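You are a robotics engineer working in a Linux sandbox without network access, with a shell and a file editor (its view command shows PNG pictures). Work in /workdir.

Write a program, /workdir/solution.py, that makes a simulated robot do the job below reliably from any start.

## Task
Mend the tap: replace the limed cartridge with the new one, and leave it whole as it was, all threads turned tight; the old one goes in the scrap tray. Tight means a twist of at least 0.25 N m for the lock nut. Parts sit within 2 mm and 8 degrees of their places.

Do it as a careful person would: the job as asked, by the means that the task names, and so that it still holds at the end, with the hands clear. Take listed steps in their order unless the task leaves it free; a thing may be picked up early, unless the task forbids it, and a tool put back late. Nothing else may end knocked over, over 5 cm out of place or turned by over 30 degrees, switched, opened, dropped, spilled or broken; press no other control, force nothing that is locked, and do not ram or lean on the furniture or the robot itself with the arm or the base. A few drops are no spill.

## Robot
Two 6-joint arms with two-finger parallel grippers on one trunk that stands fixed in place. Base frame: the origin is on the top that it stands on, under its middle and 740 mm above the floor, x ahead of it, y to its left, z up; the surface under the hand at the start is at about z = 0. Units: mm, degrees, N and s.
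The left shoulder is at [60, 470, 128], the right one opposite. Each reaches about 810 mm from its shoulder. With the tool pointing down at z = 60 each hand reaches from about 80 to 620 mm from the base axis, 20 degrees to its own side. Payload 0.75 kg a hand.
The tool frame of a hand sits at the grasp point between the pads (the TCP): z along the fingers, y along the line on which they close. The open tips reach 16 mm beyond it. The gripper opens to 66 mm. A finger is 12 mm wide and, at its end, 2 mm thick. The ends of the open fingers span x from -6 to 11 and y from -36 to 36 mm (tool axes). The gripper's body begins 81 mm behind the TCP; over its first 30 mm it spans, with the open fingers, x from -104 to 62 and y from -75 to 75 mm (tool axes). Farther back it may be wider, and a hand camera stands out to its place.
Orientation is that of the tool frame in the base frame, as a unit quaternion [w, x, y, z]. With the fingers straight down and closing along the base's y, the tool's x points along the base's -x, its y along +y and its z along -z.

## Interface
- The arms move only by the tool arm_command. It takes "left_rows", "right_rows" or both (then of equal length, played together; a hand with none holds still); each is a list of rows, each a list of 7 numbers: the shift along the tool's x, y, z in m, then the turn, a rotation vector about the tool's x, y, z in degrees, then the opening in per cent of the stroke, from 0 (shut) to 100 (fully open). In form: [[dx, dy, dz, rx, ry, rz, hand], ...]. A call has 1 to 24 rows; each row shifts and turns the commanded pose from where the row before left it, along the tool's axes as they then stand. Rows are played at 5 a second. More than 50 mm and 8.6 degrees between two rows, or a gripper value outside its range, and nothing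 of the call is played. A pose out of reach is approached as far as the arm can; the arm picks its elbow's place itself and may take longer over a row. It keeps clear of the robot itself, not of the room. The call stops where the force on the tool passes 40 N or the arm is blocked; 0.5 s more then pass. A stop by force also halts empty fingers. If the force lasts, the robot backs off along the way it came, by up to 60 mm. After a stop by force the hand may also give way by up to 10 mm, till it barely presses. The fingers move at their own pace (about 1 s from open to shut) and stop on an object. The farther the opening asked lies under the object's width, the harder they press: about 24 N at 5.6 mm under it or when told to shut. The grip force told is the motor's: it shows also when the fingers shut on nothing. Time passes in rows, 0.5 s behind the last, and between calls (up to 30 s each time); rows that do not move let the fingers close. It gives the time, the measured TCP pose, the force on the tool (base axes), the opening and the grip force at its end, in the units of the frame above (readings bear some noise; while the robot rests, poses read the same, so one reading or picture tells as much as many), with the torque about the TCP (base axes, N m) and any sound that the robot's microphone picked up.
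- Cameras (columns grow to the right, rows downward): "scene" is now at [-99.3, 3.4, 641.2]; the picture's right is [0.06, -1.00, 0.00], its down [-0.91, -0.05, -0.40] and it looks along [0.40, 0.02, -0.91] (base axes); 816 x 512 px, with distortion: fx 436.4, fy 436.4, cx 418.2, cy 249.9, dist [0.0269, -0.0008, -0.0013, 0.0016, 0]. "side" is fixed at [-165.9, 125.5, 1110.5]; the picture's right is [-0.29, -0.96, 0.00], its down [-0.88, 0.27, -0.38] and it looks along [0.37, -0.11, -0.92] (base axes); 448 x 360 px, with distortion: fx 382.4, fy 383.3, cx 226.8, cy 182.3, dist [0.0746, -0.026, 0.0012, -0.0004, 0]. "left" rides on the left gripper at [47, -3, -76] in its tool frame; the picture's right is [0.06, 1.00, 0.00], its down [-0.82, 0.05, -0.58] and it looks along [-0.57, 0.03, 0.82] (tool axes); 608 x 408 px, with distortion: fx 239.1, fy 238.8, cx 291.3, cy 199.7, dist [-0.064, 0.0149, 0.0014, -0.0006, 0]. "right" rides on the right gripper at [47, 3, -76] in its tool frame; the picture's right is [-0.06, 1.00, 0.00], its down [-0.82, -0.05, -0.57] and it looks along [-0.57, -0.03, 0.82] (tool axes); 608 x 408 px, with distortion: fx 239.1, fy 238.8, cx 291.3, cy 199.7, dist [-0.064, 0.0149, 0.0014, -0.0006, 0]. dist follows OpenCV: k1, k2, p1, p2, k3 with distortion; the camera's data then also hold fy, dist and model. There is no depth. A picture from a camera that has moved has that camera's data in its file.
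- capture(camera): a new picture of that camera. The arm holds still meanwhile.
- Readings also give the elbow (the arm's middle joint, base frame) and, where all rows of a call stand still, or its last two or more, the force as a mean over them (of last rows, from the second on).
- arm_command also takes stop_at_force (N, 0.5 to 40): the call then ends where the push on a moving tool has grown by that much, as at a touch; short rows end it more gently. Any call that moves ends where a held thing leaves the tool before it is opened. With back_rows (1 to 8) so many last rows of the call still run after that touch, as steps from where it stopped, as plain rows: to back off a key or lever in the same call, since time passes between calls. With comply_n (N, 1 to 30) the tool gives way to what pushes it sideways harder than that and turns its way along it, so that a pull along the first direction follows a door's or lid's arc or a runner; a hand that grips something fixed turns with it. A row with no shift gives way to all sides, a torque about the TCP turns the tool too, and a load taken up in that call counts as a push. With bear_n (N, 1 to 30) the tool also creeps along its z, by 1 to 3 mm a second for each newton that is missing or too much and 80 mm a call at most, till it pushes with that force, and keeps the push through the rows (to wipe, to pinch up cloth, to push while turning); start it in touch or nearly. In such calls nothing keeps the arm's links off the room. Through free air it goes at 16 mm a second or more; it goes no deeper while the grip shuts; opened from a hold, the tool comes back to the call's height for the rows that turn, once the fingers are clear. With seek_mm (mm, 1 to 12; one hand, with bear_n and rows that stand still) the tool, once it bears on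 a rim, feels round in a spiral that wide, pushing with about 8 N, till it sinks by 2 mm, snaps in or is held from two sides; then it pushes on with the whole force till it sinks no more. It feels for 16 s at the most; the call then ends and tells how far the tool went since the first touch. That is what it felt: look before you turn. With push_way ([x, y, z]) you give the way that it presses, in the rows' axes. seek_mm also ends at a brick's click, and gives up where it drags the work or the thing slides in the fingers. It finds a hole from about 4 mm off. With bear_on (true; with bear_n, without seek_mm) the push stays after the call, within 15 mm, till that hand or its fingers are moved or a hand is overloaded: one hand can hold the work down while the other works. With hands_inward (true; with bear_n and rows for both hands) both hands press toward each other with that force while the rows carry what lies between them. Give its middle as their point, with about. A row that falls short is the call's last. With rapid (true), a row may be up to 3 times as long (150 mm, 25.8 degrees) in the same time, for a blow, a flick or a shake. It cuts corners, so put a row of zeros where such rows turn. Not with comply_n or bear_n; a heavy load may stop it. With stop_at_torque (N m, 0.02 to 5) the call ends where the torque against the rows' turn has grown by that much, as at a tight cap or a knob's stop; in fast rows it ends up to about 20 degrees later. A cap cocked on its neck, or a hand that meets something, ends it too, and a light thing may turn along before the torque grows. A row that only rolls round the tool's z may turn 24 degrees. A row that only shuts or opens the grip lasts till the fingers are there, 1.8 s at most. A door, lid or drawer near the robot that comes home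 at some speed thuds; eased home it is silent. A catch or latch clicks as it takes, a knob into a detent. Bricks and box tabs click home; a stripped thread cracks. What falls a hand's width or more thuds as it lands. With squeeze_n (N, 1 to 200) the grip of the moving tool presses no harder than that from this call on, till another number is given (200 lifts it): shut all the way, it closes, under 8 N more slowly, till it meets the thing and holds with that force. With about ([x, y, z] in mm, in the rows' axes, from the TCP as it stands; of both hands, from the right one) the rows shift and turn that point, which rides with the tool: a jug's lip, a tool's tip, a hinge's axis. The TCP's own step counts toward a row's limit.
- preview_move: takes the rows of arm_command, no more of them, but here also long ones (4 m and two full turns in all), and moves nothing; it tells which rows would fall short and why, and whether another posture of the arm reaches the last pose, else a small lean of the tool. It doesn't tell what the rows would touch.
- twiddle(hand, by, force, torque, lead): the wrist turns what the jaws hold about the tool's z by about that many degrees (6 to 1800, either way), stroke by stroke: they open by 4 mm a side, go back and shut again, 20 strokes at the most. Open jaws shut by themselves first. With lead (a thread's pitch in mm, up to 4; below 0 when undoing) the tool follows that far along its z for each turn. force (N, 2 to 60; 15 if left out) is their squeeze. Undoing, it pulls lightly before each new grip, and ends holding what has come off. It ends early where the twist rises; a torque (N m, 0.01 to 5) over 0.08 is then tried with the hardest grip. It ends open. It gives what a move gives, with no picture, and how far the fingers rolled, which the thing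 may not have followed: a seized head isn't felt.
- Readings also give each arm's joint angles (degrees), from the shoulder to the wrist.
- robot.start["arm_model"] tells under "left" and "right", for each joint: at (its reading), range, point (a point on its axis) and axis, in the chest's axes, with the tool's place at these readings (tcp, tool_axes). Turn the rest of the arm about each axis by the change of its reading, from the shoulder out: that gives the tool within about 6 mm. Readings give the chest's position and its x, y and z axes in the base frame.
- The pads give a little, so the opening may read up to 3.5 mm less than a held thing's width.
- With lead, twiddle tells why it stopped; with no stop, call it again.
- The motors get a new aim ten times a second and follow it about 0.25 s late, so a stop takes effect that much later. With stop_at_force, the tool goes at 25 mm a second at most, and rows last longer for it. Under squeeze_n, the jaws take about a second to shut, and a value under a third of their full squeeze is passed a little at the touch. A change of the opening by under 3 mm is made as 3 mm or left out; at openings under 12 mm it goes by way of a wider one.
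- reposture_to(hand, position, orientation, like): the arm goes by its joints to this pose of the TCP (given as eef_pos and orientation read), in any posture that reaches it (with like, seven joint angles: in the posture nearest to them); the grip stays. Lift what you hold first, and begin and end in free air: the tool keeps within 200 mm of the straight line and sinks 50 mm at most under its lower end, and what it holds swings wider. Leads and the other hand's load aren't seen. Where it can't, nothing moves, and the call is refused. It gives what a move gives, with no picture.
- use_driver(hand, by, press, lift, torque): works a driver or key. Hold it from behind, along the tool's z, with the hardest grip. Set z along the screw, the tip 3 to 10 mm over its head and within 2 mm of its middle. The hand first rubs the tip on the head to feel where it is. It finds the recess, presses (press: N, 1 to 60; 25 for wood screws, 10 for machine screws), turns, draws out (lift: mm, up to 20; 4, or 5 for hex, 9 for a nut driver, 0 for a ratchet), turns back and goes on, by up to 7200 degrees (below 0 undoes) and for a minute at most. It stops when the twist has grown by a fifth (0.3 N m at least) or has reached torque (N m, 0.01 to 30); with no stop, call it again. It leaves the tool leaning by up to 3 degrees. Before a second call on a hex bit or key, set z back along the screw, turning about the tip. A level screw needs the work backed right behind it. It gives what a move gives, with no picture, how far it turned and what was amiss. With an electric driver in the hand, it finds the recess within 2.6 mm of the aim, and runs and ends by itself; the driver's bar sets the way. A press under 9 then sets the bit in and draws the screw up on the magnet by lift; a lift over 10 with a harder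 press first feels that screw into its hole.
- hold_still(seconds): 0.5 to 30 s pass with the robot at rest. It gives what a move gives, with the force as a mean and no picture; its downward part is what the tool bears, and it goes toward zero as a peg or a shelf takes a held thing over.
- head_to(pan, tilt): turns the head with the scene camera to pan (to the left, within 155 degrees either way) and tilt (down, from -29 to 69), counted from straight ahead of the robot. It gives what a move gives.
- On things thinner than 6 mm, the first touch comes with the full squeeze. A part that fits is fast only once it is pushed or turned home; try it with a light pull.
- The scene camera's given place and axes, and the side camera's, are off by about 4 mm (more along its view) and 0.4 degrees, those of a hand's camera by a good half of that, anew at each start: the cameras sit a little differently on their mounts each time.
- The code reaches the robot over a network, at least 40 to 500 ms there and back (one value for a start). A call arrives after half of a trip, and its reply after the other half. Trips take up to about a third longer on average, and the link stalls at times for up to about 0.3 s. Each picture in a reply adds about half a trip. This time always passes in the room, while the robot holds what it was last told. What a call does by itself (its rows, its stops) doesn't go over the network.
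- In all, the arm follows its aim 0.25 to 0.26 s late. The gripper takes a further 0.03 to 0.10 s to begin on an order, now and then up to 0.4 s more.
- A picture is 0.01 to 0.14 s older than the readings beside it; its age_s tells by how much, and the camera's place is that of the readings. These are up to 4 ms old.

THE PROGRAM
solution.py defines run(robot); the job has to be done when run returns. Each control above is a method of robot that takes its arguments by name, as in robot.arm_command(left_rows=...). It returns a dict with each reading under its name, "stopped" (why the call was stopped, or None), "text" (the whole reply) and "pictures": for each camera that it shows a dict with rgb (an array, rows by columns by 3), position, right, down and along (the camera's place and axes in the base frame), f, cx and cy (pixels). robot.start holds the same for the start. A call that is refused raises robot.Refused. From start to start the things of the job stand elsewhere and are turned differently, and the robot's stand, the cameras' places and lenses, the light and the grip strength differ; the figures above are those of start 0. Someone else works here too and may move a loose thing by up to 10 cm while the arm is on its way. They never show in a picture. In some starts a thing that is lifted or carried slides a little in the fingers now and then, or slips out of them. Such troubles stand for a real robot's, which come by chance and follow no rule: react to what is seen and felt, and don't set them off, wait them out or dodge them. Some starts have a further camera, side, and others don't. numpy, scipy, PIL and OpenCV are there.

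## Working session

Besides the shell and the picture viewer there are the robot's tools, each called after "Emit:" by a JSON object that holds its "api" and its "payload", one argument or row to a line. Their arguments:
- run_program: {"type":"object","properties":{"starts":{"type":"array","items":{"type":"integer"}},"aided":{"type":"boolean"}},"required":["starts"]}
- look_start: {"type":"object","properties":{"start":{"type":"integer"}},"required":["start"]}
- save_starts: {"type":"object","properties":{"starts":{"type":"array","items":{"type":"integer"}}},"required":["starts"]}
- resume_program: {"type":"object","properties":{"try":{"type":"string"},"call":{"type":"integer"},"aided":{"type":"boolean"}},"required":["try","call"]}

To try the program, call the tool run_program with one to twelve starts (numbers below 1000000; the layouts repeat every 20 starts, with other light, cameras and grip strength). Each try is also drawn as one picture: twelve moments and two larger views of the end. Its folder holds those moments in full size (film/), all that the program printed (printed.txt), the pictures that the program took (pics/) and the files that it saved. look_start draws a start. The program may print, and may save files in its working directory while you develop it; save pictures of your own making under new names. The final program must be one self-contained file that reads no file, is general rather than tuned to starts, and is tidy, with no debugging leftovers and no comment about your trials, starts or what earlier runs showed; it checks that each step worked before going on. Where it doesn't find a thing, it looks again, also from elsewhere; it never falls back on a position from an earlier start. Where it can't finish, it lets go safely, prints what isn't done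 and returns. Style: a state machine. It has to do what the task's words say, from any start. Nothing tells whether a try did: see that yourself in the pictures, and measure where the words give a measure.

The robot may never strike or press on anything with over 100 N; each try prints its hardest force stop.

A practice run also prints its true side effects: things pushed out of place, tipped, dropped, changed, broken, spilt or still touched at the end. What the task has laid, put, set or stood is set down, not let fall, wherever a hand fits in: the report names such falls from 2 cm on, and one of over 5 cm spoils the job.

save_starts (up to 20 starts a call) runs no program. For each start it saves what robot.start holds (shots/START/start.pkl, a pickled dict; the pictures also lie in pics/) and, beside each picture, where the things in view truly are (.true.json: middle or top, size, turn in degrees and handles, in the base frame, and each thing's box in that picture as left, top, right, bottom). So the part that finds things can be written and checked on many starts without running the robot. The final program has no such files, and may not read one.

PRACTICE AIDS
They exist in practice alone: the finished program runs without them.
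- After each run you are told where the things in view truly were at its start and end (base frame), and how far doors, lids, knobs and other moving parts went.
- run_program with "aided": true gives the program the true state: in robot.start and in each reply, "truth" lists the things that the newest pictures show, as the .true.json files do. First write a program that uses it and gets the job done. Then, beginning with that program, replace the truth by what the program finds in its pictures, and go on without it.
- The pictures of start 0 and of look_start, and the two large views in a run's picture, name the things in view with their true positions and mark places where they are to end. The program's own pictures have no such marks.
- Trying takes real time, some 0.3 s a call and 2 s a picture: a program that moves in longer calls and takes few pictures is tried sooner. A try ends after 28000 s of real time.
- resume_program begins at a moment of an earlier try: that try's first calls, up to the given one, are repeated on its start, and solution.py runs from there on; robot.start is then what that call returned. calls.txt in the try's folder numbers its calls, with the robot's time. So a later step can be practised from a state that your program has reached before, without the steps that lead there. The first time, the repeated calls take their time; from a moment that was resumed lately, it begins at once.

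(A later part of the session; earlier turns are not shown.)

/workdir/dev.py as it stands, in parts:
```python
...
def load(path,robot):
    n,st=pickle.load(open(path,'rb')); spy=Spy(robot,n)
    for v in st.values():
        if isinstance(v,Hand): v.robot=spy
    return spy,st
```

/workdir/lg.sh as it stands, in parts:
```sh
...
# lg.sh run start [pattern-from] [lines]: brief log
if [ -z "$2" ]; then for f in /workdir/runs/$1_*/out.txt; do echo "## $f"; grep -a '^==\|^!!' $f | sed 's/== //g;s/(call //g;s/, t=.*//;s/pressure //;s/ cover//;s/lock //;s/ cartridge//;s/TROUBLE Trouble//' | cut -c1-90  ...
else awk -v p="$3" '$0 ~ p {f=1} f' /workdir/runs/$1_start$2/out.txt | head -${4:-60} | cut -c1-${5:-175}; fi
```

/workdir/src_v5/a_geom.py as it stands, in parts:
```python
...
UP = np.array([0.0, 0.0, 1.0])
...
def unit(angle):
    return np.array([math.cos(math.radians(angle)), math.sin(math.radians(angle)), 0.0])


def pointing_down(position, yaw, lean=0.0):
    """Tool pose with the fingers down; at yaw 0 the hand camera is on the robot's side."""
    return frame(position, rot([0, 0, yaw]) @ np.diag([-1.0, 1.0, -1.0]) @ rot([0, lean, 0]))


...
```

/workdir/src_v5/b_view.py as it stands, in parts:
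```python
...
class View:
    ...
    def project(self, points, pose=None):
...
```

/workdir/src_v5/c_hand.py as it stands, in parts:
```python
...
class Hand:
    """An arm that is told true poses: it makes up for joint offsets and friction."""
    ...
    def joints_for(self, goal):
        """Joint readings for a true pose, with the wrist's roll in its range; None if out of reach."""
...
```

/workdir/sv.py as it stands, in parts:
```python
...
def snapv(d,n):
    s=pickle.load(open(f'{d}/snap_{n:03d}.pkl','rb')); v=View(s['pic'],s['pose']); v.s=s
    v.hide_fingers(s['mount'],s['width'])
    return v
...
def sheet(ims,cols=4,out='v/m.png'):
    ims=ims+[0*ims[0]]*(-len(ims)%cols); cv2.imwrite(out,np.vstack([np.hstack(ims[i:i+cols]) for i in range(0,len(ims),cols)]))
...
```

Emit:
{"api": "run_program", "payload": {
  "starts": [1,3,4,7,9,11,12,13],
  "aided": true
}}

```text
start 1: the program ran to its end; ended at 325 s after 199 calls; force stops 0; side effects: mx limed was dropped, not set down; picture: runs/050_start1/film.png
truly, at the start (base frame, mm): cartridge middle [276.0, 255.0, 40.0], turned -128.0 degrees; dome cover middle [238.0, 120.0, 95.0], turned -90.0 degrees; tap lever middle [204.0, 120.0, 132.0], turned -90.0 degrees; scrap tray top [247.0, -105.0, 4.0], turned -116.0 degrees; toilet roll middle [418.0, -500.0, 49.0], turned -11.0 degrees; leaflet middle [469.0, 132.0, 133.0], turned -85.0 degrees; airer arm middle [498.0, -220.0, 6.0], turned 6.0 degrees
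truly, at the end (base frame, mm): cartridge middle [237.0, 218.0, 18.0], turned 130.0 degrees; pressure ring middle [147.0, 55.0, 5.0], turned -172.0 degrees; dome cover middle [138.0, 218.0, 19.0], turned -47.0 degrees; tap lever middle [156.0, 337.0, 12.0], turned 58.0 degrees; lock nut middle [310.0, 288.0, 15.0], turned -85.0 degrees; limed cartridge middle [343.0, -27.0, 17.0], turned -167.0 degrees; scrap tray top [247.0, -106.0, 4.0], turned -116.0 degrees; leaflet middle [469.0, 132.0, 133.0], turned -85.0 degrees; toilet roll middle [418.0, -500.0, 49.0], turned -11.0 degrees; scrap tray middle [247.0, -106.0, 15.0], turned -116.0 degrees; airer arm middle [498.0, -220.0, 6.0], turned 6.0 degrees
Setback: dropped.
The lever is on the table.
Setback: dropped.
The dome cover is on the table.
Setback: the lock nut slipped.
Setback: dropped.
The lock nut is on the table.
Setback: dropped.
The pressure ring is on the table.
Setback: the limed cartridge slipped.
Setback: dropped.

start 3: the program ran to its end; ended at 313 s after 196 calls; force stops 0; side effects: mx limed was dropped, not set down; picture: runs/050_start3/film.png
truly, at the start (base frame, mm): cartridge middle [199.0, 155.0, 40.0], turned 49.0 degrees; dome cover middle [338.0, 120.0, 95.0], turned -90.0 degrees; tap lever middle [304.0, 120.0, 132.0], turned -90.0 degrees; scrap tray top [249.0, -147.0, 4.0], turned -61.0 degrees; toilet roll middle [518.0, -500.0, 49.0], turned -11.0 degrees; leaflet middle [564.0, 68.0, 133.0], turned -98.0 degrees
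truly, at the end (base frame, mm): cartridge middle [362.0, 228.0, 18.0], turned 112.0 degrees; pressure ring middle [234.0, 16.0, 5.0], turned -91.0 degrees; dome cover middle [294.0, 484.0, 19.0], turned 113.0 degrees; tap lever middle [455.0, 393.0, 12.0], turned -69.0 degrees; lock nut middle [423.0, 294.0, 15.0], turned -40.0 degrees; limed cartridge middle [247.0, 57.0, 18.0], turned -132.0 degrees; scrap tray top [249.0, -147.0, 4.0], turned -61.0 degrees; leaflet middle [564.0, 68.0, 133.0], turned -98.0 degrees; toilet roll middle [518.0, -500.0, 49.0], turned -11.0 degrees; scrap tray middle [249.0, -147.0, 15.0], turned -61.0 degrees
Setback: dropped.
The lever is on the table.
Setback: dropped.
The dome cover is on the table.
Setback: dropped.
The lock nut is on the table.
Setback: dropped.
The pressure ring is on the table.
Setback: dropped.
Setback: dropped.

start 4: the program ran to its end; ended at 347 s after 206 calls; force stops 0; side effects: none; picture: runs/050_start4/film.png
truly, at the start (base frame, mm): cartridge middle [414.0, 127.0, 40.0], turned 58.0 degrees; dome cover middle [338.0, 20.0, 95.0], turned -90.0 degrees; tap lever middle [304.0, 20.0, 132.0], turned -90.0 degrees; scrap tray top [236.0, -158.0, 4.0], turned -121.0 degrees; scrap tray middle [236.0, -158.0, 15.0], turned -121.0 degrees; leaflet middle [606.0, 2.0, 133.0], turned -101.0 degrees
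truly, at the end (base frame, mm): cartridge middle [144.0, 160.0, 18.0], turned 55.0 degrees; pressure ring middle [184.0, 141.0, 5.0], turned -90.0 degrees; dome cover middle [324.0, 388.0, 19.0], turned 95.0 degrees; tap lever middle [375.0, 166.0, 12.0], turned -86.0 degrees; lock nut middle [410.0, 211.0, 15.0], turned -33.0 degrees; limed cartridge middle [212.0, 33.0, 18.0], turned -46.0 degrees; scrap tray top [236.0, -158.0, 4.0], turned -121.0 degrees; toilet roll middle [518.0, -600.0, 49.0], turned -11.0 degrees; scrap tray middle [236.0, -158.0, 15.0], turned -121.0 degrees; airer arm middle [598.0, -320.0, 6.0], turned 6.0 degrees
Setback: dropped.
The lever is on the table.
Setback: dropped.
The dome cover is on the table.
Setback: dropped.
The lock nut is on the table.
Setback: dropped.
The pressure ring is on the table.
Setback: dropped.
Setback: dropped.

start 7: the program ran to its end; ended at 340 s after 200 calls; force stops 0; side effects: mx limed was dropped, not set down; picture: runs/050_start7/film.png
truly, at the start (base frame, mm): cartridge middle [195.0, 272.0, 40.0], turned -146.0 degrees; dome cover middle [288.0, 120.0, 95.0], turned -90.0 degrees; tap lever middle [254.0, 120.0, 132.0], turned -90.0 degrees; scrap tray top [219.0, -97.0, 4.0], turned -109.0 degrees; toilet roll middle [468.0, -500.0, 49.0], turned -11.0 degrees; leaflet middle [523.0, 124.0, 133.0], turned -98.0 degrees
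truly, at the end (base frame, mm): cartridge middle [274.0, 311.0, 18.0], turned 8.0 degrees; pressure ring middle [369.0, 273.0, 5.0], turned -91.0 degrees; dome cover middle [337.0, 506.0, 19.0], turned 83.0 degrees; tap lever middle [394.0, 456.0, 17.0], turned -158.0 degrees; lock nut middle [169.0, 163.0, 15.0], turned -34.0 degrees; limed cartridge middle [177.0, 68.0, 40.0], turned -132.0 degrees; scrap tray top [219.0, -97.0, 4.0], turned -109.0 degrees; toilet roll middle [468.0, -500.0, 49.0], turned -11.0 degrees; leaflet middle [523.0, 124.0, 133.0], turned -98.0 degrees; scrap tray middle [219.0, -97.0, 15.0], turned -109.0 degrees
Setback: dropped.
The lever is on the table.
Setback: dropped.
The dome cover is on the table.
Setback: dropped.
The lock nut is on the table.
Setback: dropped.
The pressure ring is on the table.
Setback: dropped.
Setback: dropped.

start 9: the program ran to its end; ended at 370 s after 203 calls; force stops 0; side effects: mx limed was dropped, not set down; mx cartridge was dropped, not set down; mx lever was dropped, not set down; mx nut was dropped, not set down; picture: runs/050_start9/film.png
truly, at the start (base frame, mm): cartridge middle [340.0, 116.0, 40.0], turned 75.0 degrees; dome cover middle [238.0, 170.0, 95.0], turned -90.0 degrees; tap lever middle [204.0, 170.0, 132.0], turned -90.0 degrees; scrap tray top [231.0, -19.0, 4.0], turned -109.0 degrees; toilet roll middle [418.0, -450.0, 49.0], turned -11.0 degrees; leaflet middle [529.0, 116.0, 133.0], turned -87.0 degrees
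truly, at the end (base frame, mm): cartridge middle [350.0, 118.0, 18.0], turned 103.0 degrees; pressure ring middle [107.0, 216.0, 5.0], turned 31.0 degrees; dome cover middle [338.0, 272.0, 19.0], turned -91.0 degrees; tap lever middle [393.0, 424.0, 12.0], turned -60.0 degrees; lock nut middle [370.0, 224.0, 15.0], turned -34.0 degrees; limed cartridge middle [238.0, -50.0, 22.0], turned 51.0 degrees; scrap tray top [229.0, -19.0, 4.0], turned -109.0 degrees; leaflet middle [529.0, 116.0, 133.0], turned -87.0 degrees; scrap tray middle [229.0, -19.0, 15.0], turned -109.0 degrees; toilet roll middle [418.0, -450.0, 49.0], turned -11.0 degrees; airer arm middle [498.0, -170.0, 6.0], turned 6.0 degrees
Setback: dropped.
The lever is on the table.
Setback: dropped.
The dome cover is on the table.
Setback: dropped.
The lock nut is on the table.
Setback: dropped.
The pressure ring is on the table.
Setback: dropped.
Setback: dropped.

start 11: the program ran to its end; ended at 340 s after 204 calls; force stops 0; side effects: none; picture: runs/050_start11/film.png
truly, at the start (base frame, mm): cartridge middle [344.0, 105.0, 40.0], turned -157.0 degrees; dome cover middle [338.0, 20.0, 95.0], turned -90.0 degrees; tap lever middle [304.0, 20.0, 132.0], turned -90.0 degrees; scrap tray top [277.0, -183.0, 4.0], turned -122.0 degrees; scrap tray middle [277.0, -183.0, 15.0], turned -122.0 degrees; leaflet middle [545.0, 4.0, 133.0], turned -72.0 degrees
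truly, at the end (base frame, mm): cartridge middle [319.0, 148.0, 17.0], turned -11.0 degrees; pressure ring middle [164.0, 202.0, 5.0], turned -86.0 degrees; dome cover middle [259.0, 200.0, 19.0], turned 98.0 degrees; tap lever middle [307.0, 73.0, 19.0], turned -107.0 degrees; lock nut middle [322.0, 212.0, 15.0], turned -67.0 degrees; limed cartridge middle [313.0, -80.0, 17.0], turned -136.0 degrees; scrap tray top [277.0, -184.0, 4.0], turned -122.0 degrees; leaflet middle [545.0, 4.0, 133.0], turned -72.0 degrees; toilet roll middle [518.0, -600.0, 49.0], turned -11.0 degrees; scrap tray middle [277.0, -184.0, 15.0], turned -122.0 degrees; airer arm middle [598.0, -320.0, 6.0], turned 6.0 degrees
Setback: dropped.
The lever is on the table.
Setback: dropped.
The dome cover is on the table.
Setback: dropped.
The lock nut is on the table.
Setback: dropped.
The pressure ring is on the table.
Setback: dropped.
Setback: dropped.

start 12: the program ran to its end; ended at 308 s after 191 calls; force stops 0; side effects: mx limed was dropped, not set down; mx nut was dropped, not set down; mx lever was dropped, not set down; mx cartridge was dropped, not set down; picture: runs/050_start12/film.png
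truly, at the start (base frame, mm): cartridge middle [82.0, 215.0, 40.0], turned 89.0 degrees; dome cover middle [238.0, 120.0, 95.0], turned -90.0 degrees; tap lever middle [204.0, 120.0, 132.0], turned -90.0 degrees; scrap tray top [168.0, -110.0, 4.0], turned -97.0 degrees; toilet roll middle [418.0, -500.0, 49.0], turned -11.0 degrees; leaflet middle [507.0, 131.0, 133.0], turned -102.0 degrees; airer arm middle [498.0, -220.0, 6.0], turned 6.0 degrees
truly, at the end (base frame, mm): cartridge middle [207.0, 256.0, 18.0], turned 148.0 degrees; pressure ring middle [331.0, 192.0, 5.0], turned 47.0 degrees; dome cover middle [308.0, 278.0, 19.0], turned -90.0 degrees; tap lever middle [338.0, 463.0, 17.0], turned 116.0 degrees; lock nut middle [113.0, 347.0, 15.0], turned -33.0 degrees; limed cartridge middle [369.0, 125.0, 18.0], turned 46.0 degrees; scrap tray top [167.0, -112.0, 4.0], turned -98.0 degrees; toilet roll middle [418.0, -500.0, 49.0], turned -11.0 degrees; leaflet middle [507.0, 131.0, 133.0], turned -102.0 degrees; scrap tray middle [167.0, -112.0, 15.0], turned -98.0 degrees; airer arm middle [498.0, -220.0, 6.0], turned 6.0 degrees
Setback: dropped.
The lever is on the table.
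Setback: dropped.
The dome cover is on the table.
Setback: dropped.
The lock nut is on the table.
Setback: dropped.
The pressure ring is on the table.
Setback: dropped.
Setback: dropped.

start 13: the program ran to its end; ended at 362 s after 191 calls; force stops 0; side effects: mx dome on the floor; mx limed was dropped, not set down; mx cartridge was dropped, not set down; mx nut was dropped, not set down; mx lever was dropped, not set down; picture: runs/050_start13/film.png
truly, at the start (base frame, mm): cartridge middle [221.0, 274.0, 40.0], turned -34.0 degrees; dome cover middle [338.0, 120.0, 95.0], turned -90.0 degrees; tap lever middle [304.0, 120.0, 132.0], turned -90.0 degrees; scrap tray top [172.0, -59.0, 4.0], turned -84.0 degrees; toilet roll middle [518.0, -500.0, 49.0], turned -11.0 degrees; leaflet middle [551.0, 73.0, 133.0], turned -93.0 degrees
truly, at the end (base frame, mm): cartridge middle [184.0, 413.0, 17.0], turned 5.0 degrees; pressure ring middle [170.0, 72.0, 5.0], turned -90.0 degrees; dome cover middle [-260.0, -3016.0, -713.0], turned -137.0 degrees; tap lever middle [422.0, 163.0, 12.0], turned -162.0 degrees; lock nut middle [338.0, 341.0, 24.0], turned -22.0 degrees; limed cartridge middle [180.0, -109.0, 22.0], turned -72.0 degrees; scrap tray top [172.0, -58.0, 4.0], turned -84.0 degrees; toilet roll middle [518.0, -500.0, 49.0], turned -11.0 degrees
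Setback: dropped.
The lever is on the table.
Setback: dropped.
The dome cover is on the table.
Setback: dropped.
The lock nut is on the table.
Setback: dropped.
The pressure ring is on the table.
Setback: dropped.
Setback: dropped.
```

```bash
cd /workdir && cat > t39.py <<'EOF'
from sv import *
import re
ims=[]
for d in sorted(glob.glob('runs/050_*')):
    for l in open(d+'/out.txt',errors='ignore'):
        m=re.match(r'FELL (.*) \[(.*)\] (\S+) (\d+)',l)
        if not m or m[1] not in sys.argv[1].split(','): continue
        v=snapv(d,int(m[4])); c=v.project(np.array(eval(m[2]),float)); h=float(sys.argv[2]); size=200; k=size/(2*h); M=np.array([[k,0,size/2-k*c[0]],[0,k,size/2-k*c[1]]])
        im=cv2.warpAffine((255*(np.clip(v.rgb,0,255)/255)**.75).astype(np.uint8)[:,:,::-1],M,(size,size),flags=cv2.INTER_CUBIC)
        cv2.putText(im,f'{d[14:]} {m[4]} z{eval(m[2])[2]:.0f}',(3,14),0,.45,(0,255,255),1); ims.append((m[1],im))
ims=[im for n in sys.argv[1].split(',') for k,im in ims if k==n]
sheet(ims,8)
EOF
python3 t39.py "tap lever,dome cover,lock nut,limed cartridge,cartridge" 68
```

```text
(no output)
```

View /workdir/v/m.png

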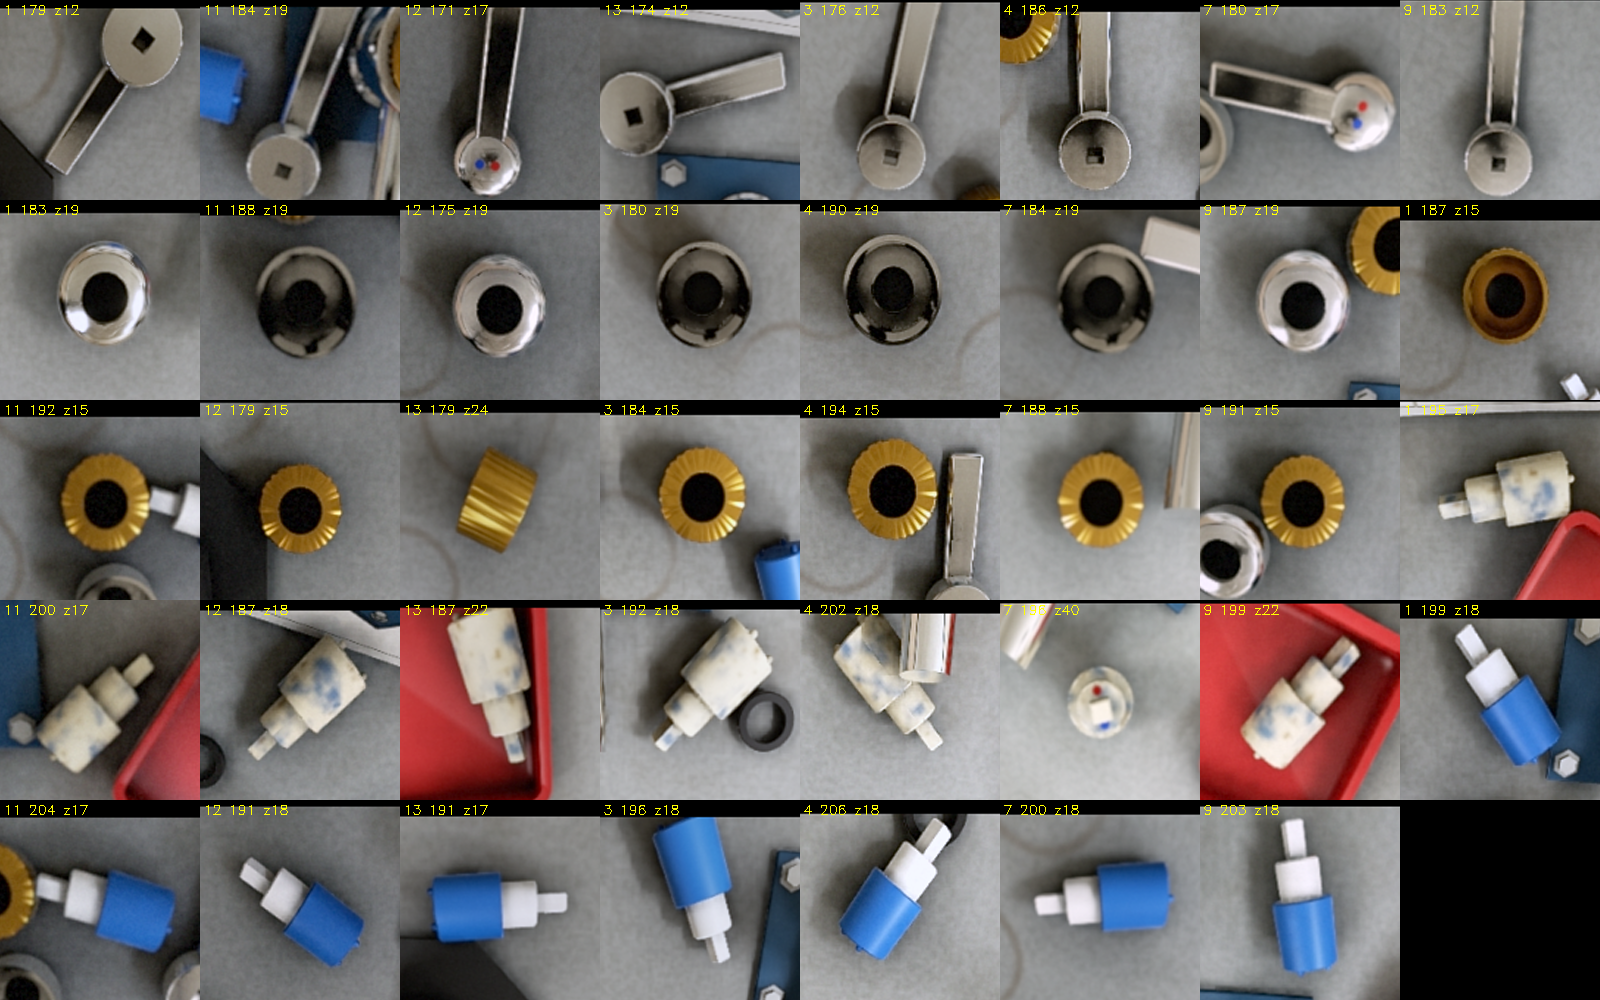

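```bash
cd /workdir && cat > t40.py <<'EOF'
from sv import *
st=pickle.load(open('shots/0/start.pkl','rb'))
class R: start=st
h=Hand(R,'left'); print(h.arm.limits.tolist(), h.arm.shoulder, h.arm.axes.round(2).tolist())
s=snapv('runs/050_start3',176).s
for t in s['truth']: print({k:v for k,v in t.items() if k!='box'})
for r in (240,300,360,420,480,540):
    p=h.arm.shoulder*[1,1,0]+r*unit(-45)+25*UP
    row=''
    for az in range(0,360,30):
        ok=[]
        for lean in (-44,44,70):
            q=h.joints_for(pointing_down(p+70*UP*(lean>50),-45+az,lean)); ok.append('.' if q is None else 'x' if abs(q[5])<160 else 'r')
        row+=f' {az}:'+''.join(ok)
    print(r,row)
print(pointing_down([0,0,0],0,44)[:3,:3])
EOF
python3 t40.py
```

```text
[[-175.0, 175.0], [-104.0, 70.0], [2.0, 178.0], [-175.0, 175.0], [-105.0, 126.0], [-175.0, 175.0]] [ 59.9 470.1 128. ] [[0.0, 0.0, -1.0], [0.38, 0.93, 0.0], [0.38, 0.93, 0.0], [-0.9, 0.36, -0.24], [0.38, 0.93, 0.0], [0.02, -0.01, 1.0]]
{'name': 'cartridge', 'centre': [362.0, 228.0, 18.0], 'size': [35.0, 35.0, 80.0], 'yaw': 112.0, 'tilt': 90, 'foot_top_z': [-6.0, 41.0]}
{'name': 'pressure ring', 'centre': [234.0, 16.0, 5.0], 'size': [35.0, 35.0, 9.0], 'yaw': -91.0, 'tilt': 0, 'foot_top_z': [0.0, 9.0]}
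{'name': 'dome cover', 'centre': [294.0, 484.0, 19.0], 'size': [54.0, 54.0, 38.0], 'yaw': 113.0, 'tilt': 180, 'foot_top_z': [0.0, 39.0]}
{'name': 'tap lever', 'centre': [455.0, 393.0, 12.0], 'size': [44.0, 111.0, 33.0], 'yaw': -69.0, 'tilt': 176, 'foot_top_z': [-8.0, 33.0]}
{'name': 'lock nut', 'centre': [423.0, 294.0, 15.0], 'size': [48.0, 48.0, 30.0], 'yaw': -40.0, 'tilt': 0, 'foot_top_z': [0.0, 30.0]}
{'name': 'limed cartridge', 'centre': [247.0, 57.0, 18.0], 'size': [35.0, 35.0, 80.0], 'yaw': -132.0, 'tilt': 90, 'foot_top_z': [-6.0, 42.0]}
{'name': 'scrap tray', 'top': [249.0, -147.0, 4.0], 'size': [136.0, 116.0], 'yaw': -61.0}
{'name': 'toilet roll', 'centre': [518.0, -500.0, 49.0], 'size': [110.0, 95.0, 98.0], 'yaw': -11.0, 'tilt': 0, 'foot_top_z': [0.0, 98.0]}
{'name': 'leaflet', 'centre': [564.0, 68.0, 133.0], 'size': [420.0, 193.0, 265.0], 'yaw': -98.0, 'tilt': 0, 'foot_top_z': [0.0, 265.0]}
240  0:xxx 30:xxx 60:xxx 90:xxx 120:xxx 150:rxx 180:... 210:rxx 240:xxx 270:xxx 300:xxx 330:xxx
300  0:xx. 30:xxx 60:xxx 90:xxx 120:xxx 150:rxx 180:... 210:rxx 240:xxx 270:xxx 300:xxx 330:xxx
360  0:xx. 30:xx. 60:xxx 90:xxx 120:xxx 150:rxx 180:... 210:rxx 240:xxx 270:xxx 300:xxx 330:xx.
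420  0:xx. 30:xx. 60:xxx 90:xxx 120:xxx 150:xxx 180:... 210:xxx 240:xxx 270:xxx 300:xxx 330:xx.
480  0:x.. 30:x.. 60:xx. 90:xxx 120:xxx 150:.xx 180:... 210:.xx 240:xxx 270:xxx 300:xx. 330:x..
540  0:x.. 30:x.. 60:x.. 90:xxx 120:.xx 150:.xx 180:... 210:.xx 240:.xx 270:xxx 300:x.. 330:x..
[[-0.72  0.   -0.69]
 [ 0.    1.    0.  ]
 [ 0.69  0.   -0.72]]
```

```bash
cd /workdir && python3 - <<'EOF'
import cv2,numpy as np
a=cv2.imread('runs/049_start60/snap_212.png')[0:130,190:340]
b=cv2.imread('runs/050_start13/snap_174.png')[0:150,210:400]
import glob
c=cv2.imread(sorted(glob.glob('runs/050_start13/film/*'))[1])
print(c.shape)
f=lambda x:cv2.resize(x,(int(x.shape[1]*450/x.shape[0]),450),interpolation=cv2.INTER_CUBIC)
cv2.imwrite('v/m.png',np.hstack([f(a),f(b),f(c)]))
EOF
```

```text
(400, 640, 3)
```

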